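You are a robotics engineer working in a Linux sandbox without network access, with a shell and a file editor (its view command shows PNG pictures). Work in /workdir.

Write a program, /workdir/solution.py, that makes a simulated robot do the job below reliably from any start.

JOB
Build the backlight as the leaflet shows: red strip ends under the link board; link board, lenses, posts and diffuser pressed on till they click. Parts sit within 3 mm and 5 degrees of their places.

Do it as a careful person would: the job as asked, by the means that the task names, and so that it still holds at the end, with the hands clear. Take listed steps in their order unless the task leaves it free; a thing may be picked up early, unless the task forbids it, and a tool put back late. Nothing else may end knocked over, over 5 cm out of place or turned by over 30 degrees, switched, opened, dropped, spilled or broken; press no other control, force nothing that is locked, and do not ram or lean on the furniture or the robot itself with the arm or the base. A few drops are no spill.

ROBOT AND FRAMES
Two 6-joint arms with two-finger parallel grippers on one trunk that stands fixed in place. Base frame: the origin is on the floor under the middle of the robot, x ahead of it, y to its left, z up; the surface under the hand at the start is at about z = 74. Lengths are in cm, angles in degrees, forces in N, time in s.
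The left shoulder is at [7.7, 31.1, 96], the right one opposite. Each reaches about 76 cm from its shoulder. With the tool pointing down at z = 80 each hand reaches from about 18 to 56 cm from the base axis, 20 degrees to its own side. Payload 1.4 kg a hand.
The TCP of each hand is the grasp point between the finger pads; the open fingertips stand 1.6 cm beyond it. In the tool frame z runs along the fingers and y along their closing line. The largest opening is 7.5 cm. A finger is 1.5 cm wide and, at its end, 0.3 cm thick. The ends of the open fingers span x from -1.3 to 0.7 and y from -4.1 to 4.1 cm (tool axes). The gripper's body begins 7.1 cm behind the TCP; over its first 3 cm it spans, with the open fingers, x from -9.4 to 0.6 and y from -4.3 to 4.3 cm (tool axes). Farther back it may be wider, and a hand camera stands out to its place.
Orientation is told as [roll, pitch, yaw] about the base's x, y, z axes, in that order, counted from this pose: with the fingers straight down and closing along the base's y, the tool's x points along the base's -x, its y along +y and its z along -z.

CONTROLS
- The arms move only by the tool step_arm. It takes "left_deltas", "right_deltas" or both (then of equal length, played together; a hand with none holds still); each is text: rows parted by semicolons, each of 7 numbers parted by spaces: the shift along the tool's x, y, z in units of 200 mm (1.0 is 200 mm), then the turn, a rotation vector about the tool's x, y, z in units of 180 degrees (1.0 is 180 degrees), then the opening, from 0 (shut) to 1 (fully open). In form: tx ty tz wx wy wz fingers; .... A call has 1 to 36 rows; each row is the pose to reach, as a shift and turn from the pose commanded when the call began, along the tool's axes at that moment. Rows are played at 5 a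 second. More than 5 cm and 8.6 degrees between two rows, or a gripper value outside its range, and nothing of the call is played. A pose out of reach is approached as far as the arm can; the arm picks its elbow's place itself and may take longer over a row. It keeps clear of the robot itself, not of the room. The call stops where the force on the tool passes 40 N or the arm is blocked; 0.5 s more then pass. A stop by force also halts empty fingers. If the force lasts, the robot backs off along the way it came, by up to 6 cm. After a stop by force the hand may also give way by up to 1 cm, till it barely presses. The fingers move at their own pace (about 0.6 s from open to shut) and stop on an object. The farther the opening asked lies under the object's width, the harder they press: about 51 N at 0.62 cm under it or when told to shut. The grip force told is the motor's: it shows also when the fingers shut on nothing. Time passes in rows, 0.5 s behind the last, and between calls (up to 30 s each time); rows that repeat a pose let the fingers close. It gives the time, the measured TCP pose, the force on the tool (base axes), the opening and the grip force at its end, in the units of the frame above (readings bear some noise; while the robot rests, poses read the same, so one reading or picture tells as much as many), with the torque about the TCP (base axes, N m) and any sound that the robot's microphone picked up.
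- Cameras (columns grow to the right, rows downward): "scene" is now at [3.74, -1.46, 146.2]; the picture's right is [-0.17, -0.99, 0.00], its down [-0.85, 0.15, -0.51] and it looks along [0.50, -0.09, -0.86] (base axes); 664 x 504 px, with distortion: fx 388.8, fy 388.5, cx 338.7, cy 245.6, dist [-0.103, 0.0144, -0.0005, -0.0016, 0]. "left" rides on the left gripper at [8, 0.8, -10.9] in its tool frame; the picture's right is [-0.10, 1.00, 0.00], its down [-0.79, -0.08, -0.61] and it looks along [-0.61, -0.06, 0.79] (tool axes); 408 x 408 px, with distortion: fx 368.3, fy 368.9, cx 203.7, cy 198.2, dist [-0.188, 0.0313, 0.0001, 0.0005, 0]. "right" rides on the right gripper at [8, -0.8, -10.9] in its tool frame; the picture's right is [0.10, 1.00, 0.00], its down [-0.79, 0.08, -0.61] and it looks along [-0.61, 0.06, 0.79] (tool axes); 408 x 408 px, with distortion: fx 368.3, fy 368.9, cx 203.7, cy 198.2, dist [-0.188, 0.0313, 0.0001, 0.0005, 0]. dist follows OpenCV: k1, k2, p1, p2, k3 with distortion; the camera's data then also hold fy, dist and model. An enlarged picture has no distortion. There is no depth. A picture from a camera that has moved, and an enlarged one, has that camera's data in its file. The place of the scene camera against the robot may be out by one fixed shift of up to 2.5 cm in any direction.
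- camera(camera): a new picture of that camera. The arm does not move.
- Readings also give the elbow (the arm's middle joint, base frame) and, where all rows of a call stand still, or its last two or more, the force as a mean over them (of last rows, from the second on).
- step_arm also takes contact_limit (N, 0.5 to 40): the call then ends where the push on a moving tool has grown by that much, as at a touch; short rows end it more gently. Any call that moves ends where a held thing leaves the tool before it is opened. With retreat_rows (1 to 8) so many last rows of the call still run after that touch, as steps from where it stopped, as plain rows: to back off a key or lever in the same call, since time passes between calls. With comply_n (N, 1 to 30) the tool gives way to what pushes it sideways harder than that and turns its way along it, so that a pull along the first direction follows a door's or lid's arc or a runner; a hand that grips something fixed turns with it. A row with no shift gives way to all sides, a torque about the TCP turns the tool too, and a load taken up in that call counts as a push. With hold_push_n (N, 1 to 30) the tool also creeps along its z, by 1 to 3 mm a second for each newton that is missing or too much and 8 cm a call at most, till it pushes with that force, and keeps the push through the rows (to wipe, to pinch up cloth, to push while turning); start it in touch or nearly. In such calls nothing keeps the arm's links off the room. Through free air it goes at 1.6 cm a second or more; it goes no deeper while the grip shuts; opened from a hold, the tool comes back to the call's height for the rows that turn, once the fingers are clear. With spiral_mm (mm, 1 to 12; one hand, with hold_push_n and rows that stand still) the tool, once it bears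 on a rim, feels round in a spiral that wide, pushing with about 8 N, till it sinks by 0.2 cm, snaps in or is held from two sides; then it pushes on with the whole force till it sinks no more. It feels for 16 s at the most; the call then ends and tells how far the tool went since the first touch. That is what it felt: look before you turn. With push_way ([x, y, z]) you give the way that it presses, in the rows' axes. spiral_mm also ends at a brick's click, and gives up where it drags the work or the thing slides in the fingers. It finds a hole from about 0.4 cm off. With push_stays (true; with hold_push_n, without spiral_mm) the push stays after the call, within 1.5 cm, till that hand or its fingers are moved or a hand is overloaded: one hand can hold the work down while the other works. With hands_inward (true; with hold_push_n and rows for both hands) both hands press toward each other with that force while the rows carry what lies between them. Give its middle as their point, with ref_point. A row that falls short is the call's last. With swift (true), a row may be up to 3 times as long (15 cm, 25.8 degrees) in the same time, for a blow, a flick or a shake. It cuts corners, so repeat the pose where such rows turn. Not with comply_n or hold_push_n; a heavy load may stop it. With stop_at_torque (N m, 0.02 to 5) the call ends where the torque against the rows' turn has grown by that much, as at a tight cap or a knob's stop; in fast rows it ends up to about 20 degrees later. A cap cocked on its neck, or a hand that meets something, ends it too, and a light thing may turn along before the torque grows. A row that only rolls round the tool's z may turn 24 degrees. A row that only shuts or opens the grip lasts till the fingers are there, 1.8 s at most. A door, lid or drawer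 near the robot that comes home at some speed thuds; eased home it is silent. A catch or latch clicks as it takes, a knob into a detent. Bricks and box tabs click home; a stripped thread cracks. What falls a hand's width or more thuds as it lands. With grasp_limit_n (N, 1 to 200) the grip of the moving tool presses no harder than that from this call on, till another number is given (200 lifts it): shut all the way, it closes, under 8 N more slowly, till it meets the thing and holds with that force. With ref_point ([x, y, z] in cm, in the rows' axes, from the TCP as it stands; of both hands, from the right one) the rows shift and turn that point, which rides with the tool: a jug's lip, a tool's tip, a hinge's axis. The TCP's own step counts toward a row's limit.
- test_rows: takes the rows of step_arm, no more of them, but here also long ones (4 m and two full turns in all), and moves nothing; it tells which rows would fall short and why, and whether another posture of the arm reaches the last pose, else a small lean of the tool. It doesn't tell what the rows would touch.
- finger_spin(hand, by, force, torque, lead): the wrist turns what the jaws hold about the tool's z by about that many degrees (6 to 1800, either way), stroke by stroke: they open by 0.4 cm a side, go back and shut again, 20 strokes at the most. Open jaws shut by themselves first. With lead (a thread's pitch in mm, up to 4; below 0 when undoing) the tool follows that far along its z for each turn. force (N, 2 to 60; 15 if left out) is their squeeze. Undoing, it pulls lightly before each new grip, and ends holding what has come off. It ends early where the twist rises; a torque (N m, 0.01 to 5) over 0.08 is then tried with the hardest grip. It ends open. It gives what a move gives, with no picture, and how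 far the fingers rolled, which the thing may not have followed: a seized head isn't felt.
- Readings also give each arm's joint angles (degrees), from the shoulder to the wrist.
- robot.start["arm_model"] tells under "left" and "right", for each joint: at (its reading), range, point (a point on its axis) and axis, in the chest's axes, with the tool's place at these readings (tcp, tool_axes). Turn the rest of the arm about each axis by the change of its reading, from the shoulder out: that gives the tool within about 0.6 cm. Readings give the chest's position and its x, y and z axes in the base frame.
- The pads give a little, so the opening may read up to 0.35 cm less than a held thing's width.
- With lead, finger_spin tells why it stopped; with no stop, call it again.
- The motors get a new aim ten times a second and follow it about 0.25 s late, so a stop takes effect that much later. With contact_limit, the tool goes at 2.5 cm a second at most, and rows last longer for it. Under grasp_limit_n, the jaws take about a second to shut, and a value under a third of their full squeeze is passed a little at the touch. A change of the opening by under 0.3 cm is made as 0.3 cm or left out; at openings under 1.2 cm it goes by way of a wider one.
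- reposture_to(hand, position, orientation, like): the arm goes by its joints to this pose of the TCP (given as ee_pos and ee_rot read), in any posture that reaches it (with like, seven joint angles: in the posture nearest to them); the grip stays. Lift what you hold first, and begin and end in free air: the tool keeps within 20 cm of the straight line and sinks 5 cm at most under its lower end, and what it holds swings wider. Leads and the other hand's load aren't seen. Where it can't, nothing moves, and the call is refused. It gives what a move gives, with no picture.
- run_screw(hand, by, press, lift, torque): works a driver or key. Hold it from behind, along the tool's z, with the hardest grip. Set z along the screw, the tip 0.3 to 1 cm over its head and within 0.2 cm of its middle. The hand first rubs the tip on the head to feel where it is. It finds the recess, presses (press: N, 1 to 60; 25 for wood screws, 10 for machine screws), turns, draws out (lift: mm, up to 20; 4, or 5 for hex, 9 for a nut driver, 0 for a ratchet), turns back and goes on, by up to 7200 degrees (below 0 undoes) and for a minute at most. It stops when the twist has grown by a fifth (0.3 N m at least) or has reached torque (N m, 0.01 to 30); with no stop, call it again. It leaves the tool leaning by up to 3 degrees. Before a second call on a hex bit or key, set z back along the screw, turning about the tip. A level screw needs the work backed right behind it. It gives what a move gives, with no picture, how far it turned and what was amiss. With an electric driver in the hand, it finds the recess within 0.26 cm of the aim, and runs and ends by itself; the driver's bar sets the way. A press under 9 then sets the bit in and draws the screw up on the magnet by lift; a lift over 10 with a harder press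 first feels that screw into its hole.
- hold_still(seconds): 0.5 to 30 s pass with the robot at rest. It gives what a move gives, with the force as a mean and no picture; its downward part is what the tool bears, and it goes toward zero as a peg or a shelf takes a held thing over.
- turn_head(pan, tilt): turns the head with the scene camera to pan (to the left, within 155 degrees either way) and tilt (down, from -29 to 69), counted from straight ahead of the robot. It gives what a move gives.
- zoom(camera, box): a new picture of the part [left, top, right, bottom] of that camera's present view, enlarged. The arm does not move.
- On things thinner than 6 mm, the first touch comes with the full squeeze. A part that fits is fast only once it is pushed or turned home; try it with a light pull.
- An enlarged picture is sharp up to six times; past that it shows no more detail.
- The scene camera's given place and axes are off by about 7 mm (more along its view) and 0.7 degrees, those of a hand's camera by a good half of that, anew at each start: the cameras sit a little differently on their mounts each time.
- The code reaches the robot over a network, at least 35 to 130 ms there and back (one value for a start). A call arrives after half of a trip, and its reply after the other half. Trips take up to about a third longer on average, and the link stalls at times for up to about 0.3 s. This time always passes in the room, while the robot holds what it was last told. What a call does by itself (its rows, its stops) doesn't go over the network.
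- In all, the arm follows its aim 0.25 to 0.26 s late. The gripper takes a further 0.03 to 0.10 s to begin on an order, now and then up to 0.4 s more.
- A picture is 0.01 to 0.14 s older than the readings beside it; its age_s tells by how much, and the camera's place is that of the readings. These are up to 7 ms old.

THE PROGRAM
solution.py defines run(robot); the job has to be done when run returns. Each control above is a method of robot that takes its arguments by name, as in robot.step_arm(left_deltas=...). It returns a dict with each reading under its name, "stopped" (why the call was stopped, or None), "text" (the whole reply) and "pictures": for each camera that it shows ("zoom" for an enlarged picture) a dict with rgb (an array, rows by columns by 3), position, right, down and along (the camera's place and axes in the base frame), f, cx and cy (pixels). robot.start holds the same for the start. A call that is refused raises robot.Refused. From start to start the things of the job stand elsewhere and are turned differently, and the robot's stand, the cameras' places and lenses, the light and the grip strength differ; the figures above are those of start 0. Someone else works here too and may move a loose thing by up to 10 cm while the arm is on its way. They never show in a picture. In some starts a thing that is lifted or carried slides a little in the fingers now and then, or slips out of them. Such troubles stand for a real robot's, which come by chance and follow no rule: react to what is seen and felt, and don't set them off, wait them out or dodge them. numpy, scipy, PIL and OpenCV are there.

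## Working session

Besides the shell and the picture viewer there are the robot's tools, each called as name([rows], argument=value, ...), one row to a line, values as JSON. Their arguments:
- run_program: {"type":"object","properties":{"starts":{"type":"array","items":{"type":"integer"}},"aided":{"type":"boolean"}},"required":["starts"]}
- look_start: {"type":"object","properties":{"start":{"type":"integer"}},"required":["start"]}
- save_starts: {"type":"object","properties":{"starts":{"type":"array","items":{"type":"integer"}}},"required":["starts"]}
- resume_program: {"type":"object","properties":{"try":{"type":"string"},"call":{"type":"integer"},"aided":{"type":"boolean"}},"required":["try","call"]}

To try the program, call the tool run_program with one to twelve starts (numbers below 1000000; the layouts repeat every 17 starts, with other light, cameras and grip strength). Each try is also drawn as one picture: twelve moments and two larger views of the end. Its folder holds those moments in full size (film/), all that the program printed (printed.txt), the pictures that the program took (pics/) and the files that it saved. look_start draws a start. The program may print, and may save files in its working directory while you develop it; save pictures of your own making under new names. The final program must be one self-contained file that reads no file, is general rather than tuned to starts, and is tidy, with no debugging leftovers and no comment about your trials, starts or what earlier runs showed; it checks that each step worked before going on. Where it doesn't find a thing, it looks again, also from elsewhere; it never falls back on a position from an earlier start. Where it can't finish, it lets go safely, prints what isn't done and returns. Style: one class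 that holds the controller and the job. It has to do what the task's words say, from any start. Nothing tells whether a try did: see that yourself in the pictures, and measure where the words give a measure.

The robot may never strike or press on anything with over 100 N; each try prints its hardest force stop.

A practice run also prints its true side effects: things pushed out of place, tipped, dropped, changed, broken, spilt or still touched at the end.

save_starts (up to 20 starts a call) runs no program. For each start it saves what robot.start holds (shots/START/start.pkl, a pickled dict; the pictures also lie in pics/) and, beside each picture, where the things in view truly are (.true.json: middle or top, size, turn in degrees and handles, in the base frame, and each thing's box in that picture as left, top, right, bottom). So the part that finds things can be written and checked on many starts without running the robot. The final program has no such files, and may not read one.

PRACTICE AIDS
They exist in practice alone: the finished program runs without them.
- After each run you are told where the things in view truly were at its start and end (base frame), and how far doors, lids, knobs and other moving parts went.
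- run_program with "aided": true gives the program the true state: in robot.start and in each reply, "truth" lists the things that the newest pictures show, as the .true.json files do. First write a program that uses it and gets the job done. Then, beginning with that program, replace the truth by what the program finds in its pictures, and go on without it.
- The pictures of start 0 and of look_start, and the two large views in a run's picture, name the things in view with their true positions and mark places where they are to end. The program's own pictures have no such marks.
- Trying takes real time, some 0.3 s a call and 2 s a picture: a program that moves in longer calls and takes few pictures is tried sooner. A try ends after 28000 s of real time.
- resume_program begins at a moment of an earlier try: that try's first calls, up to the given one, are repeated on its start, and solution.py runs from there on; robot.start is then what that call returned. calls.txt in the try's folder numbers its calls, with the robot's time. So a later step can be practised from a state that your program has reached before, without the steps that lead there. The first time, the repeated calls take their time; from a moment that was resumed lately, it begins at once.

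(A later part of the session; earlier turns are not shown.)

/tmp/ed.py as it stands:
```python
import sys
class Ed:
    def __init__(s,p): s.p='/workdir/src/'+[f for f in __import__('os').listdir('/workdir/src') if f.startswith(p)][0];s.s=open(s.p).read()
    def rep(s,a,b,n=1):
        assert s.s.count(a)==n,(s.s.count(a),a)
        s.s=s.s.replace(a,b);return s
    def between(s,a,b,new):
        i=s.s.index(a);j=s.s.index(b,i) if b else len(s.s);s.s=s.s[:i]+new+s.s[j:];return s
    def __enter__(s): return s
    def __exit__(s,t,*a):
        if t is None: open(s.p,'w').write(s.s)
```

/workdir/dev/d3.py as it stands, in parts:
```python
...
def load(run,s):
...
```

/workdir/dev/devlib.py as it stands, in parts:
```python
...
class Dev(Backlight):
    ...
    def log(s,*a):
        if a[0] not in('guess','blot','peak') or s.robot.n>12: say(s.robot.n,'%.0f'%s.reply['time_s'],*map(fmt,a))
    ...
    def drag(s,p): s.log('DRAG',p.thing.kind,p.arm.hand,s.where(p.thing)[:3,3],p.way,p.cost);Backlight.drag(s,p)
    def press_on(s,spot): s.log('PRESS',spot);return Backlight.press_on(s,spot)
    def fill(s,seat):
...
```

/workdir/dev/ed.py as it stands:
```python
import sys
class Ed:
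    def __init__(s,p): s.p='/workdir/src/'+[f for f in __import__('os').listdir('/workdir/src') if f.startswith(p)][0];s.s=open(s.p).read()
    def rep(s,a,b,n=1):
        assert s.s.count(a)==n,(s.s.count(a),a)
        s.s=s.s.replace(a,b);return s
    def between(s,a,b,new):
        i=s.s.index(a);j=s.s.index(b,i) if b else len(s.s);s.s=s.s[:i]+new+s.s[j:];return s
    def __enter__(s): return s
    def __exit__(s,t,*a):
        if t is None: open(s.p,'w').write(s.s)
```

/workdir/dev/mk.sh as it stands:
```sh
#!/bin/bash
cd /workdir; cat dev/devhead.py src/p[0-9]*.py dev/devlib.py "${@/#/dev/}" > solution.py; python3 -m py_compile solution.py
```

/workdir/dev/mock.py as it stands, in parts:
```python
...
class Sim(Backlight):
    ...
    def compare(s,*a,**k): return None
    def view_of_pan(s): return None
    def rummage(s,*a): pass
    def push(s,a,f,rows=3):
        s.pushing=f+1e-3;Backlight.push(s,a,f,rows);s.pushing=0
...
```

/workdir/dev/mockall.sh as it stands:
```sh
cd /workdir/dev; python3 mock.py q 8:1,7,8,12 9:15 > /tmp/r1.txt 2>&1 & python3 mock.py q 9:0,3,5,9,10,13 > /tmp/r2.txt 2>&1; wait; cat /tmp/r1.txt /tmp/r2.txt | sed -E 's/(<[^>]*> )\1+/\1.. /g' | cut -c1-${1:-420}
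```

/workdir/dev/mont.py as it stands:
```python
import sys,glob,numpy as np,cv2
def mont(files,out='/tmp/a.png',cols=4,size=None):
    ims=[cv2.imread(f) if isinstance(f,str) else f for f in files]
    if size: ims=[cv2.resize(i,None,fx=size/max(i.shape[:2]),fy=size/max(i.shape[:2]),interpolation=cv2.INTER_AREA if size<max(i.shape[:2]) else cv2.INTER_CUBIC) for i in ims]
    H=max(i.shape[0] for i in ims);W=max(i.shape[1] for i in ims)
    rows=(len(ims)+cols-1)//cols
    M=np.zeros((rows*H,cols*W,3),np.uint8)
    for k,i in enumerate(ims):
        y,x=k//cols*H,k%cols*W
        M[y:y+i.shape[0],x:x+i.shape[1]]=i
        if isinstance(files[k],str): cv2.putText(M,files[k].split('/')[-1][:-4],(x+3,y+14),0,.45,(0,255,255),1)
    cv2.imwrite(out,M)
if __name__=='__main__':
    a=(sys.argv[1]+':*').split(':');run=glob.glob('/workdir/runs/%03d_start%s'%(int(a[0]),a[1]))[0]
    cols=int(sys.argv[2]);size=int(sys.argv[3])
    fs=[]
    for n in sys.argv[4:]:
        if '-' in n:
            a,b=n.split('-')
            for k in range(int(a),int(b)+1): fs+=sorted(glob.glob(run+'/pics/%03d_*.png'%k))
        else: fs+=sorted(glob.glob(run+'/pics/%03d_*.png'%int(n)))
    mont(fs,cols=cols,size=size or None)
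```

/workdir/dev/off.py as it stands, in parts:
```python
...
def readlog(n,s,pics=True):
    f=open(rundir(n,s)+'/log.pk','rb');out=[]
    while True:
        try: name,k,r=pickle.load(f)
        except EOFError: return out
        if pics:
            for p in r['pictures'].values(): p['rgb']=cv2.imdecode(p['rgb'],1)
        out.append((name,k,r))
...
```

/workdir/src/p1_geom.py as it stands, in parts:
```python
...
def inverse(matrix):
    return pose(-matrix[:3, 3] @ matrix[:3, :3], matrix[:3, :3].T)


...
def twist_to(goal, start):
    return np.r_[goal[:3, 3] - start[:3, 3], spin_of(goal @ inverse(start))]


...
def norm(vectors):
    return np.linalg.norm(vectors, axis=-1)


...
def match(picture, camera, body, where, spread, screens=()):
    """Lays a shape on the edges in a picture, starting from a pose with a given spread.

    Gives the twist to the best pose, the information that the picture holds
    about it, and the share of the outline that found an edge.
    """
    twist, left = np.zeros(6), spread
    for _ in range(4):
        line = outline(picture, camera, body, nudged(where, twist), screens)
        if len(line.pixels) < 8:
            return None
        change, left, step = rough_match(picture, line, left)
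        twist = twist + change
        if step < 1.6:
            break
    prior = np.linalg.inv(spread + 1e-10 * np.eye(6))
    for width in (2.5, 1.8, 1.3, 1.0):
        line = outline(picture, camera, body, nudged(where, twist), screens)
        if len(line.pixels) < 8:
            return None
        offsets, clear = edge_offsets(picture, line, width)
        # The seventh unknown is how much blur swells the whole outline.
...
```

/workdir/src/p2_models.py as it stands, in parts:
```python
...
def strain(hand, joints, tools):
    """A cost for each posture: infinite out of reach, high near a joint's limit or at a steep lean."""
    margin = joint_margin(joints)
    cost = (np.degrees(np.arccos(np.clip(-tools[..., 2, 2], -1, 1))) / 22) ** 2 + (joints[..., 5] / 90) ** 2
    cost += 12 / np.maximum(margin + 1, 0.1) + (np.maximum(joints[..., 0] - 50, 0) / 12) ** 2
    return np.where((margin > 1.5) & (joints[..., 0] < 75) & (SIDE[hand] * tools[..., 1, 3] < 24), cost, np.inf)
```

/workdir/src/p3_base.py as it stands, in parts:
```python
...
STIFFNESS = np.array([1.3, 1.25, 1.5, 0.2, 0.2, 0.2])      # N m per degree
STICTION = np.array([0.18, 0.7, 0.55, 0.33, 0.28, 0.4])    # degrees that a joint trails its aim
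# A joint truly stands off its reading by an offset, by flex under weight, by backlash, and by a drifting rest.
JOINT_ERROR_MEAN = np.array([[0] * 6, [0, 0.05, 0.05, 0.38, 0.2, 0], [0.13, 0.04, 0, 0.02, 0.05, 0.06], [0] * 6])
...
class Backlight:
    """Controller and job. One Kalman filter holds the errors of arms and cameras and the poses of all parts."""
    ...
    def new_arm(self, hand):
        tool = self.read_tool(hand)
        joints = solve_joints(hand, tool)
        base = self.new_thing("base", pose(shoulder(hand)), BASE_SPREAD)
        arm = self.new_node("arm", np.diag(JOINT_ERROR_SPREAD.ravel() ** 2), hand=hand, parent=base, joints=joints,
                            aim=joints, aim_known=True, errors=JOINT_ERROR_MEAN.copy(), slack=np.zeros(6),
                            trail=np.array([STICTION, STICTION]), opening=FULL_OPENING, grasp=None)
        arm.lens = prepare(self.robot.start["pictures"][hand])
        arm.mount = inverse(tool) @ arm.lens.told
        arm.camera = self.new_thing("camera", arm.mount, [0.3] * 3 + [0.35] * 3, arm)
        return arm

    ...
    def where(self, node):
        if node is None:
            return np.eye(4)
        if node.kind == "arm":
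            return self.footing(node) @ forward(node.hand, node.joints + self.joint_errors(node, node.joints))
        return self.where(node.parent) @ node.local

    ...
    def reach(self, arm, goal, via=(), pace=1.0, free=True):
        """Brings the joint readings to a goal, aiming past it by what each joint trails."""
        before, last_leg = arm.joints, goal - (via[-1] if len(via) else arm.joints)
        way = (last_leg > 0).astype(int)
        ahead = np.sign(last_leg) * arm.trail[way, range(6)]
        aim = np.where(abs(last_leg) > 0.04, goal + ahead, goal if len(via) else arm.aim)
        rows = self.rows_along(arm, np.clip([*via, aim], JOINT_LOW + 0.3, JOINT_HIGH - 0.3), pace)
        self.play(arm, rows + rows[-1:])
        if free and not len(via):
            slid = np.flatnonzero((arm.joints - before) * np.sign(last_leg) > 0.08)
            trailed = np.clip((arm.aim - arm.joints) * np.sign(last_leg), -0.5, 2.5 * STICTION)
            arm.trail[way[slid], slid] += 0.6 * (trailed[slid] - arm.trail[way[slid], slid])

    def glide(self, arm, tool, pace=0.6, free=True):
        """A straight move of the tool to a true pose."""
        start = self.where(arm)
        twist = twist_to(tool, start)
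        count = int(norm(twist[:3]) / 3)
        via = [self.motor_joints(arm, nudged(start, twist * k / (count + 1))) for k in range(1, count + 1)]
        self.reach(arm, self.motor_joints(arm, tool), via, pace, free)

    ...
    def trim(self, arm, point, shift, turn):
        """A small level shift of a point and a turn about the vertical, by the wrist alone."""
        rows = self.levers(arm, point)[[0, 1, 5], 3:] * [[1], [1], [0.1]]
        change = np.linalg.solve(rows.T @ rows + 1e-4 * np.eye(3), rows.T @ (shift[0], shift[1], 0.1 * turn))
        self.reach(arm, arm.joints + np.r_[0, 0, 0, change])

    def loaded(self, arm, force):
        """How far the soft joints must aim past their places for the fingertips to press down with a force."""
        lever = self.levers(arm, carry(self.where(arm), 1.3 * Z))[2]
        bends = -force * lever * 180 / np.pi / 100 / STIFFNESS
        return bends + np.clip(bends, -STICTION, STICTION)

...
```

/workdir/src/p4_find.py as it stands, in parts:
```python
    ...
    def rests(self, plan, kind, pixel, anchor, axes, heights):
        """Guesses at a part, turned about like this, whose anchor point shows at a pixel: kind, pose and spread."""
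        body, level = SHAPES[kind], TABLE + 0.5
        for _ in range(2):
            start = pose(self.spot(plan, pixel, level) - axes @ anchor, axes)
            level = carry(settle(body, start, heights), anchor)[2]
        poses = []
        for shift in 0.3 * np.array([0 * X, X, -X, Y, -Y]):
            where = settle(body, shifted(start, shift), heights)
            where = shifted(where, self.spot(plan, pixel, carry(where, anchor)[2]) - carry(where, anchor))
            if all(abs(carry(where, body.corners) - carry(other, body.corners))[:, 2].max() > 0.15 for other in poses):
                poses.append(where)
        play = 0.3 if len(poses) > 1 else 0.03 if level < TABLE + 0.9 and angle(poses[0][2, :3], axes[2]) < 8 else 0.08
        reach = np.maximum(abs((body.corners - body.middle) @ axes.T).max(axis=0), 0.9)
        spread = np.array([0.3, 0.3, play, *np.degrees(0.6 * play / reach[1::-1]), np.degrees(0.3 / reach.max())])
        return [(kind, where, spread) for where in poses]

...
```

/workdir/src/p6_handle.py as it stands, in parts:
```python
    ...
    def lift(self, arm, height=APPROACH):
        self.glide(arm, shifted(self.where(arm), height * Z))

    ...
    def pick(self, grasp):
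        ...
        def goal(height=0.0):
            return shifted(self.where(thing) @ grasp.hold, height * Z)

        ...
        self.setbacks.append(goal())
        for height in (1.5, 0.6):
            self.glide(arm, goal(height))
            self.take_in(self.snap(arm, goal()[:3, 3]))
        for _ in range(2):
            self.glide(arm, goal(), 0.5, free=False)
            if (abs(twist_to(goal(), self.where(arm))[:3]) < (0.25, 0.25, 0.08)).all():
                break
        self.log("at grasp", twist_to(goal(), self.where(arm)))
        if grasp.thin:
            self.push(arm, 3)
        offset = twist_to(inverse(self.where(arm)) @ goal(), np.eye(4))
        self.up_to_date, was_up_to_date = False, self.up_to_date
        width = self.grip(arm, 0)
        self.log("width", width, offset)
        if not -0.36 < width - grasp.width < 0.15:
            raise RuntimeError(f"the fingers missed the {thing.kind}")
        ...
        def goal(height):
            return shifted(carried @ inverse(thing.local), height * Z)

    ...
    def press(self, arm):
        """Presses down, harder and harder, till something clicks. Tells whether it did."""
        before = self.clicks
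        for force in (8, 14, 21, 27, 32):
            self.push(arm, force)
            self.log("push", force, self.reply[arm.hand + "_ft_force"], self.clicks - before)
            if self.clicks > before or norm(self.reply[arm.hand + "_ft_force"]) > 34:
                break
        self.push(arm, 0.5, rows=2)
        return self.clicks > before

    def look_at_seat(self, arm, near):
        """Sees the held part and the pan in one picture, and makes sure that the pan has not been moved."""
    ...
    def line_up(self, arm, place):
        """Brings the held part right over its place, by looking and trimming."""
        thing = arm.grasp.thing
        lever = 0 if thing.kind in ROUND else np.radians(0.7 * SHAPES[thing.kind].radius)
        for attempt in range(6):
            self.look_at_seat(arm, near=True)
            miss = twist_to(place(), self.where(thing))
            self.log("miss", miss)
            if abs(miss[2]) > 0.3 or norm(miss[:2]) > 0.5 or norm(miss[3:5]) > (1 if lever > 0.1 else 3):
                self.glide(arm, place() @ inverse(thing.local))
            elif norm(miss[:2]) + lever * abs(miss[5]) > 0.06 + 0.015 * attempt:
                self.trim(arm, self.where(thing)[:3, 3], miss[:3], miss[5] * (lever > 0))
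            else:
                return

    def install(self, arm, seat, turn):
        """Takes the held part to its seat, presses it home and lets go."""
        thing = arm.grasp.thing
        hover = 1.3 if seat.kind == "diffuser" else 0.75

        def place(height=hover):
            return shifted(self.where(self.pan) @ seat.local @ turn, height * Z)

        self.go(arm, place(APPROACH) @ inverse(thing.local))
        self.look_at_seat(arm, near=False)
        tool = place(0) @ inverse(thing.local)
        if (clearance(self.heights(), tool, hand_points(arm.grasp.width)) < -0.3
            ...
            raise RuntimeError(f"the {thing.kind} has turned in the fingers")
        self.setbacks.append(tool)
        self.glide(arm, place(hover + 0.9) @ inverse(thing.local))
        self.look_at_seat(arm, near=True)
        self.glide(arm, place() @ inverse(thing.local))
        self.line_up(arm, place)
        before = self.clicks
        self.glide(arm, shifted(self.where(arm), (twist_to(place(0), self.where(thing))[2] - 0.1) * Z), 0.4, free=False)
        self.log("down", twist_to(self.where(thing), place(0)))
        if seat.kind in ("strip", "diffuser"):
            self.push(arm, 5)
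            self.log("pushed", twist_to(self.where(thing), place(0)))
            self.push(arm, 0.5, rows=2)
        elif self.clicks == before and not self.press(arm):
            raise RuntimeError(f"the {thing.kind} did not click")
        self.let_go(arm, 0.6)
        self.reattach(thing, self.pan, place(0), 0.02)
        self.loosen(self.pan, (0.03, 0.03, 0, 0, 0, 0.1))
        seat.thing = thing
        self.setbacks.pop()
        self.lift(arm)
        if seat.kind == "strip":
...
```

```bash
cd /workdir/dev && cat > r2.py <<'E'
import pickle,numpy as np,sys
O=pickle.load(open('/tmp/reach_a.pk','rb'))+pickle.load(open('/tmp/reach_b.pk','rb'))
f=lambda v:' '.join('%5.2f'%x for x in v)
from off import *
for s,lo,hi in ((14,44,62),(5,46,60)):
  L=readlog(12,s,False)
  for o in O:
    if o['s']==s and lo<o['n']<hi: r=L[o['n']][2];print(o['n'],o['who'][:5],o['via'],'want',f(np.clip(o['goal']-o['b'],-9,9)[1:4]),'| lag',f((o['aim']-o['j'])[1:4]),'|',f(o['err'][:3]),'| J',f(o['j'][1:4]),'told',r[o['hand']+'_joint angles'][1:5],'F',r[o['hand']+'_ft_force'],len(L[o['n']][1][o['hand']+'_deltas'].split(';')))
E
python3 r2.py; grep -E "miss|down|pushed" ../runs/012_start14/dev.txt ../runs/012_start5/dev.txt -h
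```

```text
45 glide 0 want  1.06  0.79 -1.43 | lag  0.85 -0.02 -0.26 | -0.09  0.08 -0.02 | J 75.99 28.61 74.31 told [75.9, 0.0, 28.7, 74.3] F [-0.4, 0.1, 0.6] 3
47 trim 0 want  0.00  0.00 -0.21 | lag  0.01  0.81 -0.57 | -0.05  0.01 -0.39 | J 76.83 27.78 74.40 told [76.8, 0.0, 27.8, 74.4] F [-0.6, 2.3, 0.2] 2
49 glide 0 want -0.61  0.34  0.07 | lag -1.21  0.95 -0.33 | -0.07  0.07 -0.10 | J 76.73 27.31 75.13 told [76.5, 0.0, 27.7, 74.9] F [1.0, -1.3, 0.1] 4
51 trim 0 want  0.00  0.00 -0.32 | lag -1.26  1.02 -0.60 | -0.08  0.10 -0.03 | J 76.79 27.25 75.14 told [76.6, 0.0, 27.7, 74.9] F [0.9, -1.1, -0.5] 2
53 trim 0 want  0.00  0.00 -0.31 | lag -1.26  1.04 -0.60 | -0.09  0.09 -0.00 | J 76.79 27.23 75.16 told [76.6, 0.0, 27.7, 74.9] F [0.7, -1.1, -1.0] 2
55 trim 0 want  0.00  0.00 -0.31 | lag -1.26  1.04 -0.58 | -0.09  0.09 -0.01 | J 76.79 27.23 75.16 told [76.5, 0.0, 27.7, 74.9] F [0.2, -0.3, -0.5] 2
57 trim 0 want  0.00  0.00 -0.31 | lag -1.26  1.06 -0.60 | -0.10  0.09 -0.00 | J 76.79 27.21 75.19 told [76.5, 0.0, 27.7, 74.9] F [1.0, -0.9, -0.6] 2
58 glide 0 want  0.22  1.05 -1.25 | lag  1.17 -0.50  0.44 |  0.06 -0.15  0.09 | J 76.61 28.91 73.23 told [76.6, 0.0, 28.9, 73.3] F [0.1, -0.6, 2.1] 5
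48 trim 0 want  0.00  0.00 -0.29 | lag  0.62 -0.54  0.29 |  0.11 -0.11 -0.12 | J 75.63 31.06 68.61 told [75.5, 0.0, 31.3, 68.5] F [0.5, -0.9, 0.3] 2
50 glide 0 want  0.24 -1.25  1.40 | lag  0.15  0.46 -0.36 | -0.06  0.04  0.11 | J 76.25 28.81 70.97 told [76.1, 0.0, 29.2, 70.7] F [-0.6, 0.5, 0.1] 3
52 trim 0 want  0.00  0.00 -0.19 | lag  0.38 -1.39  1.75 | -0.00  0.06 -0.61 | J 76.02 30.66 69.12 told [76.0, 0.0, 30.7, 69.1] F [1.7, -2.1, 0.2] 2
54 glide 0 want -0.08 -1.06  1.09 | lag -0.87  2.13 -1.02 |  0.28 -0.29  0.74 | J 76.10 27.52 71.27 told [76.2, 0.0, 27.3, 71.4] F [0.6, -1.5, 0.2] 3
56 glide 0 want -0.25  2.25 -1.17 | lag -1.02  0.80 -0.50 |  0.01  0.06  0.13 | J 76.17 28.83 70.94 told [76.2, 0.0, 28.8, 70.9] F [0.6, -1.4, 0.1] 2
57 glide 0 want  0.34  1.58 -1.92 | lag  0.28  1.12 -0.76 | -0.02 -0.08  0.28 | J 76.53 29.71 69.61 told [76.6, 0.0, 29.6, 69.7] F [-0.5, 1.2, 0.8] 5
46 74 miss [0.08 -0.05 0.02 -0.07 -0.17 0.04]
48 75 miss [0.05 -0.01 0.41 -0.14 -0.20 0.06]
50 77 miss [0.09 -0.11 0.19 -0.40 -0.24 0.01]
52 78 miss [0.10 -0.10 0.21 -0.40 -0.27 0.02]
54 80 miss [0.10 -0.10 0.20 -0.39 -0.27 0.02]
56 81 miss [0.10 -0.10 0.20 -0.39 -0.25 0.02]
58 84 down [-0.07 -0.02 -0.06 0.14 0.01 -0.11]
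59 86 pushed [-0.18 -0.03 -0.27 0.02 0.22 -0.11]
45 78 miss [-0.33 0.32 -0.19 0.64 0.88 0.17]
47 79 miss [0.11 -0.08 0.22 -0.19 -0.08 0.02]
49 81 miss [-0.08 0.10 0.34 0.20 0.35 -0.00]
51 82 miss [0.08 -0.03 -0.09 -0.20 -0.20 0.31]
53 84 miss [0.03 -0.03 0.54 -0.14 0.05 -0.16]
55 85 miss [-0.28 0.31 -0.77 0.61 0.58 0.23]
57 88 down [-0.00 -0.02 0.19 -0.03 0.20 -0.02]
58 90 pushed [-0.09 -0.02 -0.16 0.05 0.50 -0.02]
```

```bash
cd /workdir/dev && python3 - <<'E'
import pickle,numpy as np
O=pickle.load(open('/tmp/reach_a.pk','rb'))+pickle.load(open('/tmp/reach_b.pk','rb'))
f=lambda v:' '.join('%5.2f'%x for x in v)
for lo,hi in ((0,35),(35,55),(55,80),(80,110),(110,180)):
    S=[o for o in O if o['who']!='travel' and lo<o['j'][2]<=hi and (o['goal']-o['b'])[1]>.3 and (o['goal']-o['b'])[2]>.1 and (o['goal']-o['b'])[3]<-.3 and o['free']]
    if S: L=np.array([(o['aim']-o['j'])[1:4] for o in S]);print(lo,len(S),'lag',f(L.mean(0)),'sd',f(L.std(0)),'err',f(np.sqrt((np.array([o['err'][:3] for o in S])**2).mean(0))))
    S=[o for o in O if o['who']=='trim' and lo<o['j'][2]<=hi]
    if S: print('     trim',len(S),'err',f(np.sqrt((np.array([o['err'][:3] for o in S])**2).mean(0))))
for s in (0,4,6,7):
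  for o in O:
    if o['s']==s and o['who']=='glide' and not o['via']: print(s,o['n'],o['hand'][0],int(o['free']),'J3 %3.0f'%o['j'][2],'want',f(np.clip(o['goal']-o['b'],-9,9)[1:4]),'| lag',f((o['aim']-o['j'])[1:4]),'|',f(o['err'][:3]))
E
```

```text
0 3 lag  0.72  0.33 -0.29 sd  0.55  0.59  0.20 err  0.08  0.08  0.21
     trim 11 err  0.12  0.11  0.24
35 6 lag  0.76  0.32 -0.33 sd  0.27  0.45  0.29 err  0.08  0.06  0.13
55 9 lag  0.84  0.24 -0.31 sd  0.17  0.27  0.15 err  0.13  0.10  0.10
     trim 5 err  0.11  0.09  0.15
80 3 lag  0.73  0.18 -0.21 sd  0.09  0.27  0.21 err  0.11  0.03  0.09
     trim 1 err  0.04  0.09  0.12
110 12 lag  0.53  0.32 -0.34 sd  0.24  0.18  0.26 err  0.18  0.11  0.12
     trim 3 err  0.07  0.07  0.07
0 33 l 1 J3 127 want  1.95 -0.10 -1.97 | lag  0.60 -0.23 -1.03 | -0.02  0.12  0.05
0 35 l 0 J3 127 want  1.04  0.71 -2.33 | lag  0.55  0.45 -0.45 | -0.03  0.01 -0.08
0 43 l 1 J3  39 want  0.67  0.47 -1.25 | lag  0.50  0.80 -0.75 | -0.01 -0.04 -0.02
0 45 l 0 J3  40 want  0.58  0.81 -1.41 | lag  1.00  0.27 -0.82 | -0.07  0.09  0.20
4 32 l 1 J3 130 want  5.62  0.45 -4.01 | lag  0.50  0.36 -0.48 | -0.27 -0.06 -0.16
4 34 l 1 J3 129 want  1.72 -0.05 -1.76 | lag  0.29 -0.42 -0.25 |  0.09  0.01 -0.10
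4 36 l 0 J3 129 want  1.15 -0.07 -0.62 | lag  0.30 -0.48  0.07 |  0.14 -0.04 -0.04
4 42 l 1 J3  50 want  1.89  3.17 -4.43 | lag  0.70  0.52 -0.29 |  0.13 -0.09  0.29
4 44 l 1 J3  51 want  0.96  0.68 -1.28 | lag  0.37  0.85 -0.66 | -0.02  0.02 -0.02
4 46 l 0 J3  51 want  0.68  0.61 -1.28 | lag  1.05  0.85 -1.02 |  0.03 -0.05  0.56
6 52 l 1 J3 133 want  5.29  1.61 -6.34 | lag  0.71  0.00 -0.01 | -0.28  0.10 -0.15
6 54 l 1 J3 133 want  1.50  0.23 -2.23 | lag  0.57  0.36 -0.49 | -0.06  0.06 -0.01
6 56 l 0 J3 133 want  0.87  0.66 -2.21 | lag  0.59  0.40 -0.40 |  0.03 -0.04  0.00
6 63 l 0 J3  84 want  0.91 -0.28 -0.57 | lag  0.89 -0.63 -0.75 | -0.10  0.09  0.18
6 72 r 1 J3  59 want  2.46  1.62 -4.51 | lag  1.01 -0.01 -0.36 | -0.19 -0.09  0.05
6 74 r 1 J3  59 want  1.15  0.01 -1.54 | lag  0.88 -0.29 -0.02 | -0.00 -0.03 -0.12
6 76 r 0 J3  58 want  0.64 -0.10 -0.47 | lag  0.85 -0.35 -0.47 | -0.03 -0.01  0.08
6 77 r 0 J3  59 want -0.03  0.21 -0.32 | lag  0.95 -0.04 -0.37 | -0.03 -0.02  0.09
6 84 r 1 J3 126 want  3.22  2.04 -6.59 | lag  0.64  0.20 -0.03 |  0.11  0.15 -0.05
6 86 r 1 J3 127 want  1.26  0.83 -2.04 | lag  0.59  0.29 -0.26 |  0.06 -0.01 -0.00
6 94 r 0 J3 127 want  1.27  0.31 -1.61 | lag  0.99  0.24 -0.40 | -0.06  0.07  0.18
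7 34 r 1 J3  37 want  0.79  0.62 -1.51 | lag  0.96  0.24 -0.16 |  0.12 -0.05  0.10
7 36 r 0 J3  38 want  0.31  1.09 -1.39 | lag  0.51  0.26 -0.38 | -0.03 -0.24 -0.39
7 37 r 0 J3  37 want -0.35 -0.10 -0.14 | lag -0.79  0.48 -0.31 |  0.25  0.34  0.43
7 43 r 1 J3  70 want  1.12  2.15 -4.95 | lag  1.06 -0.02 -0.19 | -0.16 -0.01 -0.01
7 45 r 1 J3  71 want  1.08  0.28 -1.47 | lag  1.10 -0.23 -0.08 | -0.14  0.05 -0.06
7 51 r 1 J3  71 want -0.35 -0.02  0.27 | lag -1.01  0.02  0.37 |  0.03 -0.00 -0.18
7 53 r 0 J3  71 want  0.58  0.33 -0.88 | lag  1.30 -0.40 -0.09 | -0.07  0.03  0.08
```

```bash
cd /workdir/dev && python3 - <<'E'
from ed import Ed
with Ed('p2') as e:
    e.rep('''    cost += 12 / np.maximum(margin + 1, 0.1) + (np.maximum(joints[..., 0] - 50, 0) / 12) ** 2
''','''    cost += 12 / np.maximum(margin + 1, 0.1) + (np.maximum(joints[..., 0] - 50, 0) / 12) ** 2
    cost += (np.maximum(58 - joints[..., 2], 0) / 18) ** 2    # a stretched arm is hard to set finely
''')
with Ed('p3') as e:
    e.rep('''trail=np.array([STICTION, STICTION])''','''trail=TRAIL.copy()''')
    e.rep('''STICTION = np.array([0.18, 0.7, 0.55, 0.33, 0.28, 0.4])    # degrees that a joint trails its aim
''','''TRAIL = np.array([[0.16, 0.95, 0.33, 0.35, 0.37, 0.33], [0.18, 0.73, 0.3, 0.28, 0.37, 0.3]])    # of a joint, either way
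''')
    e.rep('''            slid = np.flatnonzero((arm.joints - before) * np.sign(last_leg) > 0.08)
            trailed = np.clip((arm.aim - arm.joints) * np.sign(last_leg), -0.5, 2.5 * STICTION)
            arm.trail[way[slid], slid] += 0.6 * (trailed[slid] - arm.trail[way[slid], slid])
''','''            slid = (arm.joints - before) * np.sign(last_leg) > 0.08
            surplus = np.clip((arm.aim - arm.joints) * np.sign(last_leg), -0.3, TRAIL[0] + 0.7) - abs(ahead)
            arm.trail[way, range(6)] += np.where(slid, 0.3 * surplus, 0.6 * np.maximum(surplus, 0) * (abs(last_leg) > 0.04))
''')
    e.rep('''np.sign(last_leg) * arm.trail[way, range(6)]
        aim = np.where(abs(last_leg) > 0.04, goal + ahead,''','''arm.trail[way, range(6)]
        aim = np.where(abs(last_leg) > 0.04, goal + np.sign(last_leg) * ahead,''')
    e.rep("- abs(ahead)","- ahead")
    e.rep("np.clip(bends, -STICTION, STICTION)","np.clip(bends, -TRAIL[0], TRAIL[1])")
with Ed('p6') as e:
    e.between('''        for _ in range(2):
            self.glide(arm, goal(), 0.5''','''        self.log("at grasp"''','''        for _ in range(4):
            miss = twist_to(goal(), self.where(arm))
            if miss[2] < -0.1:
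                self.glide(arm, goal(), 0.5, free=False)
            elif norm(miss[:2]) > 0.2 and not grasp.thin:
                self.trim(arm, goal()[:3, 3], miss[:3], 0)
''')
    e.between('''            if abs(miss[2]) > 0.3 or''','''            elif norm(miss[:2]) + lever''','''            if abs(miss[2]) > 0.33 or norm(miss[:2]) > 0.5 or norm(miss[3:5]) > (1 if lever > 0.1 else 3):
                if miss[2] > -0.33:
                    self.lift(arm, 1.2)
                self.glide(arm, place() @ inverse(thing.local))
''')
    e.rep("hover = 1.3 if seat.kind == \"diffuser\" else 0.75","hover = 1.3 if seat.kind == \"diffuser\" else 0.8")
    e.rep('''        self.log("down", twist_to(self.where(thing), place(0)))
''','''        self.log("down", twist_to(self.where(thing), place(0)))
        self.look_at_seat(arm, near=True)
        self.log("seen down", twist_to(self.where(thing), place(0)))
        if self.clicks == before and norm(twist_to(self.where(thing), place(0))[:2]) > 0.25:
            raise RuntimeError(f"the {thing.kind} came down beside its place")
''')
    e.rep('''            self.push(arm, 0.5, rows=2)
        elif''','''            if twist_to(self.where(thing), place(0))[2] > 0.28 + 0.3 * (seat.kind == "diffuser"):
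                raise RuntimeError(f"the {thing.kind} does not go down")
            self.push(arm, 0.5, rows=2)
        elif''')
s=open('devlib.py').read()
s=s.replace("s.log('PRESS',spot);return Backlight.press_on(s,spot)","s.log('PRESS',spot);r=Backlight.press_on(s,spot);s.view_of_pan();s.log('  true',[(t['centre'],t['tilt']) for t in s.robot.truth if t['name'] in('framed diffuser','backlight pan')]);return r")
open('devlib.py','w').write(s)
E
sed -i 's/def view_of_pan(s): return None/def view_of_pan(s): return None/' mock.py; bash mk.sh; bash mockall.sh 330
```

```text
1 cpu 14 t 661 calls 314 pics 170 sL9 | sL10 v0@3.2 sL-19 | bR12 v0@0.0 bR1 | lL0 | lL0 | lL1 | lR2 | lL1 | lL1 | lL2 | lL3 | pL3 v0@0.0 pR0 | pL3 v0@0.0 pR1 | pL3 v0@0.0 pR1 | dR1 | <done> 4 ['tall left [61.31 24.57 81.91]']
7 cpu 24 t 664 calls 324 pics 176 sR4 | sL8 v0@3.2 sL-19 | bL1 | lR1 | lR0 | lR4 | lR4 | lL1 | lL1 | lL2 | lL5 | pL4 v0@0.0 pR1 | pR0 v1@0.0 pR3 v0@0.0 pR0 | pL6 v1@0.0 pL3 v0@0.0 pR0 | dR2 | <done> 2 ['tall left [63.38 10.78 81.67]']
8 cpu 75 t 808 calls 391 pics 200 sL1 v0@0.0 sR2t | sL8 v0@0.0 sR4t | bL3 | lR0 | lR1 | lR8 | lL0 v0@0.0 lR1 | lL0 v0@0.0 lR0 | lL0 v0@0.0 lR0 | lL0 v0@0.0 lR0 | lL1 v0@0.0 lR1 | pL5 v0@0.0 pR0 | pL5 v0@0.0 pR0 | pR6 v0@0.0 pR0 | dR1 | <done> 2 ['tall right [ 56.46 -31.25  82.16]']
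12 cpu 18 t 652 calls 309 pics 180 sL2 | sL5 | bL3 | lL1 | lL1 | lL2 | lL2 | lL2 | lL3 | DRAG lL5 | DRAG lL5 | pL6 v0@0.0 pL0 | pL5 v0@0.0 pR0 | pL1 v1@0.0 pR4 v0@0.0 pR0 | dR0 | <done> 0 []
15 cpu 18 t 636 calls 313 pics 170 sR2 | sR2 | bL5 v0@0.0 bR0 | lR0 | lR0 | lR1 | lR2 | lR2 | lR3 | lR3 | lL2 | pL4 v0@0.0 pR0 | pL5 v0@0.0 pR0 | pL0 v1@0.0 pR3 v0@0.0 pR0 | dR4 | <done> 4 ['tall right [ 50.06 -43.86  83.82]']
0 cpu 22 t 693 calls 325 pics 178 sL3 | sL5 | DRAG bL9 | lR0 | lL1 | lL2 | lR4 | lL2 | lR3 | lL0 v0@0.0 lR0 | lL6 v0@0.0 lR0 | pL4 v0@0.0 pR0 | pL4 v0@0.0 pR0 | pR5 v0@0.0 pR0 | dR1 | <done> 0 []
3 cpu 38 t 699 calls 339 pics 182 sR2 | sR12 | bR2 | lR2 | lR3 | lR4 | lL0 v0@0.0 lR0 | lL1 | lL1 | lL1 | lL2 | pL0 v1@0.0 pR4 v0@0.0 pR0 | pL0 v1@0.0 pR4 v0@0.0 pR0 | pL1 v1@0.0 pR5 v0@0.0 pR0 | dR1 | <done> 0 []
5 cpu 24 t 670 calls 336 pics 182 sL2 | sL10 v0@3.2 sL-19 | bL1 | lR0 | lR0 | lR1 | lR1 | lL0 | lL0 | lR2 | lL1 | pL4 v0@0.0 pL0 | pL0 v1@0.0 pR3 v1@0.0 pR3 v0@0.0 pR0 | pR12 v1@0.0 pR3 v0@0.0 pR0 | dR0 | <done> 0 []
9 cpu 23 t 735 calls 349 pics 190 sR1 | sL1t v0@1.2 sR1 | bR1 | lR0 | lR2 | lR1 | lR1 | lL2 | lR3 | lR5 | lL4 v0@0.0 lR0 | pL5 v0@0.0 pR0 | pR2 v1@0.0 pR1 v0@0.0 pR0 | DRAG pL11 v1@0.0 pR3 v0@0.0 pR0 | dR1 | <done> 0 []
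10 cpu 33 t 759 calls 359 pics 198 sL3 | sL1 v0@0.0 sR2t | bL2 | lR0 | lR2 | lL2 | lL3 | lL3 | lR5 | lL0 v0@0.0 lR0 | DRAG lL7 v0@0.0 lR0 | pR3 v0@0.0 pR0 | pL3 v0@0.0 pR0 | DRAG pL10 v1@0.0 pL4 v0@0.0 pR0 | dR1 | <done> 0 []
13 cpu 24 t 712 calls 339 pics 192 sR1 | sR1 | bR1 | lR0 | lR1 | lR3 | lL1 | lR3 | lL1 v0@0.0 lR0 | lL4 | lL4 | pL3 v0@0.0 pR0 | DRAG pR3 v1@0.0 pR2 v0@0.0 pR0 | DRAG pR10 v1@0.0 pR3 v0@0.0 pR0 | dR0 | <done> 1 ['tall right [ 47.64 -37.38  83.05]']
```

run_program(starts=[0,5,7,13,16], aided=true)

```text
start 0: the program ran to its end; ended at 1301 s after 801 calls; force stops 0; side effects: none; picture: runs/013_start0/film.png
truly, at the start (base frame, cm): backlight pan middle [42.7, -17.6, 75.6], turned -15.0 degrees; light strip middle [32.3, 11.0, 75.6], turned -90.0 degrees; light strip middle [37.7, 11.0, 75.6], turned -90.0 degrees; link board middle [70.8, 15.1, 74.5], turned 36.0 degrees; frosted lens middle [57.1, 23.9, 75.0], turned 65.0 degrees; frosted lens middle [37.7, 31.3, 74.5], turned -84.0 degrees; frosted lens middle [44.7, 30.5, 74.5], turned -111.0 degrees; frosted lens middle [33.2, -3.1, 74.5], turned 101.0 degrees; frosted lens middle [50.4, 14.7, 75.1], turned -47.0 degrees; frosted lens middle [65.1, 3.8, 74.5], turned -104.0 degrees; frosted lens middle [43.8, 14.0, 74.5], turned 173.0 degrees; frosted lens middle [61.7, -8.0, 74.5], turned 40.0 degrees; support post middle [36.4, 27.5, 74.6], turned -21.0 degrees; support post middle [50.2, 27.4, 74.6], turned -57.0 degrees; support post middle [43.4, 8.8, 74.6], turned 104.0 degrees; framed diffuser middle [43.4, -49.9, 75.0], turned -121.0 degrees
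truly, at the end (base frame, cm): 
filled 9 t 1301.1

start 5: the program ran to its end; ended at 874 s after 651 calls; force stops 0; side effects: none; picture: runs/013_start5/film.png
truly, at the start (base frame, cm): backlight pan middle [38.2, -7.8, 75.6], turned -91.0 degrees; light strip middle [19.6, 19.0, 75.6], turned -89.0 degrees; light strip middle [25.0, 19.1, 75.6], turned -89.0 degrees; link board middle [51.0, 17.7, 75.0], turned 80.0 degrees; frosted lens middle [53.0, 23.6, 74.5], turned -76.0 degrees; frosted lens middle [25.5, 1.6, 74.5], turned -151.0 degrees; frosted lens middle [54.7, -5.1, 74.5], turned -29.0 degrees; frosted lens middle [24.3, -9.3, 74.5], turned 10.0 degrees; frosted lens middle [49.8, 1.3, 74.5], turned 169.0 degrees; frosted lens middle [32.0, 25.7, 74.5], turned -161.0 degrees; frosted lens middle [32.0, 12.8, 74.5], turned 8.0 degrees; support post middle [30.0, 34.8, 74.6], turned 22.0 degrees; support post middle [36.1, 6.5, 74.6], turned -88.0 degrees; support post middle [46.3, 39.3, 74.6], turned 77.0 degrees; framed diffuser middle [37.6, -40.7, 75.0], turned -177.0 degrees; strip rest middle [22.3, 19.1, 74.6], turned -89.0 degrees
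truly, at the end (base frame, cm): backlight pan middle [38.2, -7.8, 75.6], turned -91.0 degrees; light strip middle [34.1, -7.8, 75.4], turned -91.0 degrees; light strip middle [42.5, -7.9, 75.4], turned -91.0 degrees; link board middle [38.5, 3.0, 76.3], turned 89.0 degrees; frosted lens middle [34.1, -7.0, 75.8], turned 125.0 degrees; frosted lens middle [42.5, -7.1, 75.8], turned -152.0 degrees; frosted lens middle [33.9, -17.4, 75.8], turned -10.0 degrees; frosted lens middle [42.6, -1.9, 75.8], turned -15.0 degrees; frosted lens middle [42.2, -17.5, 75.8], turned 158.0 degrees; frosted lens middle [34.1, -1.8, 75.8], turned 148.0 degrees; frosted lens middle [42.4, -12.3, 75.8], turned -29.0 degrees; frosted lens middle [34.0, -12.2, 75.8], turned 8.0 degrees; support post middle [30.0, 34.8, 74.6], turned 22.0 degrees; support post middle [36.1, 6.5, 74.6], turned -88.0 degrees; support post middle [38.4, -2.8, 75.8], turned 18.0 degrees; framed diffuser middle [37.6, -40.7, 75.0], turned -177.0 degrees
filled 12 t 874.4

start 7: the program ran to its end; ended at 929 s after 746 calls; force stops 0; side effects: bl lens02 is still touched; picture: runs/013_start7/film.png
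truly, at the start (base frame, cm): backlight pan middle [46.8, -10.6, 75.6], turned -80.0 degrees; light strip middle [25.3, 31.0, 74.9], turned 99.0 degrees; light strip middle [32.0, 24.3, 75.6], turned -97.0 degrees; link board middle [45.7, 26.9, 75.1], turned 23.0 degrees; frosted lens middle [58.4, 7.1, 74.5], turned 75.0 degrees; frosted lens middle [46.2, 17.9, 75.1], turned 36.0 degrees; frosted lens middle [55.8, 44.2, 74.5], turned 122.0 degrees; frosted lens middle [28.8, -9.2, 74.5], turned 160.0 degrees; frosted lens middle [46.3, 36.5, 74.5], turned 113.0 degrees; frosted lens middle [40.4, 38.3, 74.5], turned -176.0 degrees; frosted lens middle [71.1, 19.4, 74.5], turned -155.0 degrees; frosted lens middle [32.8, 5.2, 74.5], turned 167.0 degrees; support post middle [38.0, 18.9, 75.2], turned -94.0 degrees; support post middle [25.9, 0.1, 74.6], turned 11.0 degrees; support post middle [62.2, 32.7, 74.6], turned -83.0 degrees; framed diffuser middle [47.4, -45.3, 75.0], turned 85.0 degrees
truly, at the end (base frame, cm): backlight pan middle [43.6, -10.1, 75.6], turned -88.0 degrees; light strip middle [41.5, -16.4, 76.5], turned -61.0 degrees; light strip middle [47.8, -9.9, 75.4], turned -88.0 degrees; link board middle [50.4, -4.5, 75.2], turned 167.0 degrees; frosted lens middle [48.1, -19.5, 75.8], turned 38.0 degrees; frosted lens middle [47.9, -14.3, 75.8], turned -39.0 degrees; frosted lens middle [36.1, -50.2, 90.6], turned -118.0 degrees; frosted lens middle [47.6, -3.9, 75.8], turned 145.0 degrees; frosted lens middle [41.1, -15.6, 76.8], turned 70.0 degrees; frosted lens middle [38.6, -11.1, 76.0], turned 148.0 degrees; frosted lens middle [30.2, -58.8, 74.5], turned 83.0 degrees; frosted lens middle [47.8, -9.1, 75.8], turned 98.0 degrees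; support post middle [35.7, 19.0, 74.6], turned -12.0 degrees; support post middle [25.9, 0.1, 74.6], turned 11.0 degrees; support post middle [62.2, 32.7, 74.6], turned -83.0 degrees; framed diffuser middle [47.4, -45.3, 75.0], turned 85.0 degrees
filled 10 t 928.5

start 13: the program ran to its end; ended at 907 s after 695 calls; force stops 0; side effects: none; picture: runs/013_start13/film.png
truly, at the start (base frame, cm): backlight pan middle [44.7, -22.2, 75.6], turned 94.0 degrees; light strip middle [31.2, 4.9, 75.6], turned -89.0 degrees; light strip middle [36.6, 5.0, 75.6], turned -89.0 degrees; link board middle [46.3, 5.2, 75.1], turned -25.0 degrees; frosted lens middle [52.0, 9.1, 75.1], turned 66.0 degrees; frosted lens middle [62.5, 19.1, 74.5], turned -171.0 degrees; frosted lens middle [53.1, -4.9, 74.5], turned -93.0 degrees; frosted lens middle [31.1, -12.3, 74.5], turned -144.0 degrees; frosted lens middle [67.6, 20.7, 74.5], turned 26.0 degrees; frosted lens middle [42.2, 16.7, 74.5], turned 60.0 degrees; frosted lens middle [56.8, 22.3, 75.1], turned 49.0 degrees; frosted lens middle [61.0, -12.4, 74.5], turned 179.0 degrees; support post middle [64.6, -6.2, 74.6], turned 160.0 degrees; support post middle [67.9, 0.5, 74.6], turned -89.0 degrees; support post middle [41.7, 23.5, 74.6], turned -23.0 degrees; framed diffuser middle [48.8, -57.2, 75.0], turned 1.0 degrees
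truly, at the end (base frame, cm): backlight pan middle [44.1, -30.6, 75.6], turned 94.0 degrees; light strip middle [48.3, -30.4, 75.4], turned 94.0 degrees; light strip middle [39.9, -30.9, 75.4], turned 94.0 degrees; link board middle [44.9, -41.4, 76.3], turned -86.0 degrees; frosted lens middle [48.7, -36.4, 75.8], turned -42.0 degrees; frosted lens middle [47.9, -26.0, 75.8], turned 132.0 degrees; frosted lens middle [39.9, -31.7, 75.8], turned -127.0 degrees; frosted lens middle [40.3, -36.9, 75.8], turned 172.0 degrees; frosted lens middle [38.1, -12.1, 74.5], turned 31.0 degrees; frosted lens middle [39.2, -21.3, 75.8], turned 14.0 degrees; frosted lens middle [48.3, -31.2, 75.8], turned -63.0 degrees; frosted lens middle [39.6, -26.5, 75.8], turned 162.0 degrees; support post middle [64.6, -6.2, 74.6], turned 160.0 degrees; support post middle [67.9, 0.5, 74.6], turned -89.0 degrees; support post middle [41.7, 23.5, 74.6], turned -23.0 degrees; framed diffuser middle [48.8, -57.2, 75.0], turned 1.0 degrees
filled 10 t 907.0

start 16: the program ran to its end; ended at 224 s after 123 calls; force stops 0; side effects: bl strip0 is still touched; picture: runs/013_start16/film.png
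truly, at the start (base frame, cm): backlight pan middle [30.7, -21.2, 75.6], turned 158.0 degrees; light strip middle [23.0, 15.8, 75.6], turned -91.0 degrees; link board middle [28.3, 10.3, 74.5], turned -5.0 degrees; frosted lens middle [54.2, 33.8, 74.5], turned -91.0 degrees; frosted lens middle [54.7, 18.4, 74.5], turned -149.0 degrees; frosted lens middle [49.3, 18.4, 74.5], turned -145.0 degrees; frosted lens middle [39.5, 21.4, 75.1], turned -20.0 degrees; frosted lens middle [46.6, -1.2, 74.5], turned -132.0 degrees; frosted lens middle [26.0, 38.3, 74.5], turned -64.0 degrees; frosted lens middle [60.0, 17.9, 74.5], turned -35.0 degrees; frosted lens middle [23.9, 1.7, 74.5], turned 176.0 degrees; support post middle [34.7, 4.9, 75.2], turned 40.0 degrees; support post middle [54.3, 5.3, 74.6], turned 127.0 degrees; support post middle [46.4, 32.6, 74.6], turned 71.0 degrees; framed diffuser middle [31.0, -57.1, 75.0], turned -126.0 degrees; strip rest middle [20.3, 15.8, 74.6], turned -91.0 degrees
truly, at the end (base frame, cm): backlight pan middle [30.7, -21.2, 75.6], turned 158.0 degrees; light strip middle [32.4, 15.9, 85.8], turned -102.0 degrees; light strip middle [29.1, -25.1, 75.4], turned 158.0 degrees; link board middle [28.3, 10.3, 74.5], turned -5.0 degrees; frosted lens middle [54.7, 18.4, 74.5], turned -149.0 degrees; frosted lens middle [49.3, 18.4, 74.5], turned -145.0 degrees; frosted lens middle [39.5, 21.4, 75.1], turned -20.0 degrees; frosted lens middle [46.6, -1.2, 74.5], turned -132.0 degrees; frosted lens middle [26.0, 38.3, 74.5], turned -64.0 degrees; frosted lens middle [60.0, 17.9, 74.5], turned -35.0 degrees; frosted lens middle [23.9, 1.7, 74.5], turned 176.0 degrees; support post middle [34.7, 4.9, 75.2], turned 40.0 degrees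; support post middle [54.3, 5.3, 74.6], turned 127.0 degrees; framed diffuser middle [31.0, -57.1, 75.0], turned -126.0 degrees; parts board middle [37.5, 16.0, 74.3], turned -90.0 degrees; strip rest middle [20.3, 15.8, 74.6], turned -91.0 degrees
filled 1 t 223.9
```

```bash
cd /workdir/runs && cat > ../dev/story.py <<'E'
import sys,re,glob
for a in sys.argv[1:]:
    r,ss=a.split(':')
    for s in ss.split(','):
        o=[]
        for l in open(glob.glob('/workdir/runs/%03d_start%s/dev.txt'%(int(r),s))[0]):
            w=l.split()
            if len(w)<3 or not w[0].isdigit(): o.append('!'+l.strip()[:80]);continue
            n,t,k=w[:3]
            if k=='====': o.append('\n %s%s@%s/%ss'%(w[5][0].upper(),w[4],n,t))
            elif k=='pick': o.append('%s'%w[4][0].upper())
            elif k=='put': o.append('v')
            elif k=='NOTE': o.append('<%s:%s>'%(n,' '.join(w[3:]).replace('the ','')[:38]))
            elif k=='DRAG': o.append('DRAG%s'%n)
            elif k=='SURVEY': o.append('sv'+('M' if w[4]=='True' else '')+''.join(w[5:]).replace('{}','').replace("'",''))
            elif k=='HEARD': o.append('*' if w[3]=='snap' else '(%s %s)'%(n,' '.join(w[3:])))
            elif k=='push': o.append('p'+w[3])
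            elif k in('PRESS','TIME'): o.append(k)
        x=' '.join(o);x=re.sub(r'p(\d+) (?=p\d|\* p\d)','',x);x=re.sub(r'\n (\S+) (\S) \* (p\d+) (?=\n)',r' \1\2\3',x)
        print('==',s,x)
E
python3 ../dev/story.py 13:0,5,7,13,16
```

```text
== 0 svM sv 
 S0@28/49s L 
 S1@51/80s L <78:strip came down beside its place> v R 
 B2@117/162s DRAG117 sv L <146:pan is not where it was> svM p14 <171:left arm stopped: stopped in row 8 (le> v R * p14  L3@217/294sRp8 L4@244/322sRp8
 L5@269/354s R <280:right arm stopped: stopped in row 13 (> sv{lens:1} R * p8 
 L6@323/418s L <335:left arm stopped: stopped in row 6 (le> sv{lens:1} R <356:fingers missed lens> sv{lens:2,post:-1} L v R * p8 
 L7@422/550s L v R * p14 
 L8@474/622s L v R * p8 
 L9@522/687s sv{lens:2,post:-1} <598:no lens can be reached> sv{lens:2,post:-1} sv{lens:2,post:-1} <682:no lens can be reached> sv{lens:2,post:-1} sv{lens:2,post:-1} R <707:lens does not lie as it did> sv{lens:2,post:-1} sv{lens:2,post:-1} <783:no lens can be reached> sv{lens:2,post:-1} sv{lens:2,post:-1} TIME
== 5 svM sv 
 S0@29/52s L 
 S1@54/86s L v L  B2@104/149sLp27 L3@138/190sRp8 L4@161/223sRp8 L5@195/258sRp8
 L6@221/288s R <223:lens needs another grasp> R * p8  L7@256/327sLp8
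 L8@281/359s L <301:lens came down beside its place> * p8 
 L9@315/402s L <340:lens came down beside its place> * p8  L10@354/452sRp8
 P11@383/491s L <396:post has turned in fingers> v L * p21 
 P12@447/580s L <458:fingers missed post> sv L <478:fingers missed post> sv L <499:fingers missed post> sv L <520:fingers missed post> sv L <541:fingers missed post> sv L <562:fingers missed post> sv L <583:fingers missed post> sv L <604:fingers missed post> sv L <625:fingers missed post> sv L <648:fingers missed post> <650:gave up on post>
== 7 svM sv 
 S0@29/51s R 
 S1@59/88s L v R  B2@109/156sLp21 L3@139/196sRp8
 L4@167/233s R <190:lens came down beside its place> <212:lens came down beside its place> v R * p14 
 L5@252/325s R <277:lens came down beside its place> <289:lens came down beside its place> * p14  L6@306/384sRp14 L7@335/418sLp8 L8@362/452sLp14
 L9@389/486s L <410:lens came down beside its place> <431:lens came down beside its place> v R * p14 
 L10@466/580s L p8 * <492:left arm stopped: stopped in row 8 (le> (493 pop) <508:lens came down beside its place> v R (529 pop) <533:pan is not where it was> svM{lens:-2} <554:lens came down beside its place> p32 <572:lens did not click> v R <615:lens came down beside its place> (618 pop) <636:lens came down beside its place> v R p32 <687:lens did not click> p32 <707:lens did not click> v R <743:lens came down beside its place> <745:gave up on lens>
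== 13 svM svM{lens:-1} sv{lens:-1} 
 S0@49/86s R 
 S1@72/121s R  B2@98/157sRp27 L3@126/196sRp8 L4@148/223sRp8 L5@174/254sRp8 L6@196/281sRp8
 L7@227/318s R <250:lens came down beside its place> <268:lens came down beside its place> <281:lens came down beside its place> * p14 
 L8@296/397s L v R <338:lens came down beside its place> * p8 
 L9@352/478s L v R * p8 
 L10@402/546s L v R v R v R v R v R v R v R v R v R v R v R v R v R v R v <694:gave up on lens>
== 16 svM{strip:1} sv{strip:1} 
 S0@29/49s L v R 
 S1@73/112s sv{strip:1} L <112:there is no place for strip> <113:there is no place for strip> <114:there is no place for strip> <115:there is no place for strip> <116:there is no place for strip> <117:there is no place for strip> <118:there is no place for strip> <119:there is no place for strip> <120:there is no place for strip> <121:there is no place for strip> <122:gave up on strip>
```

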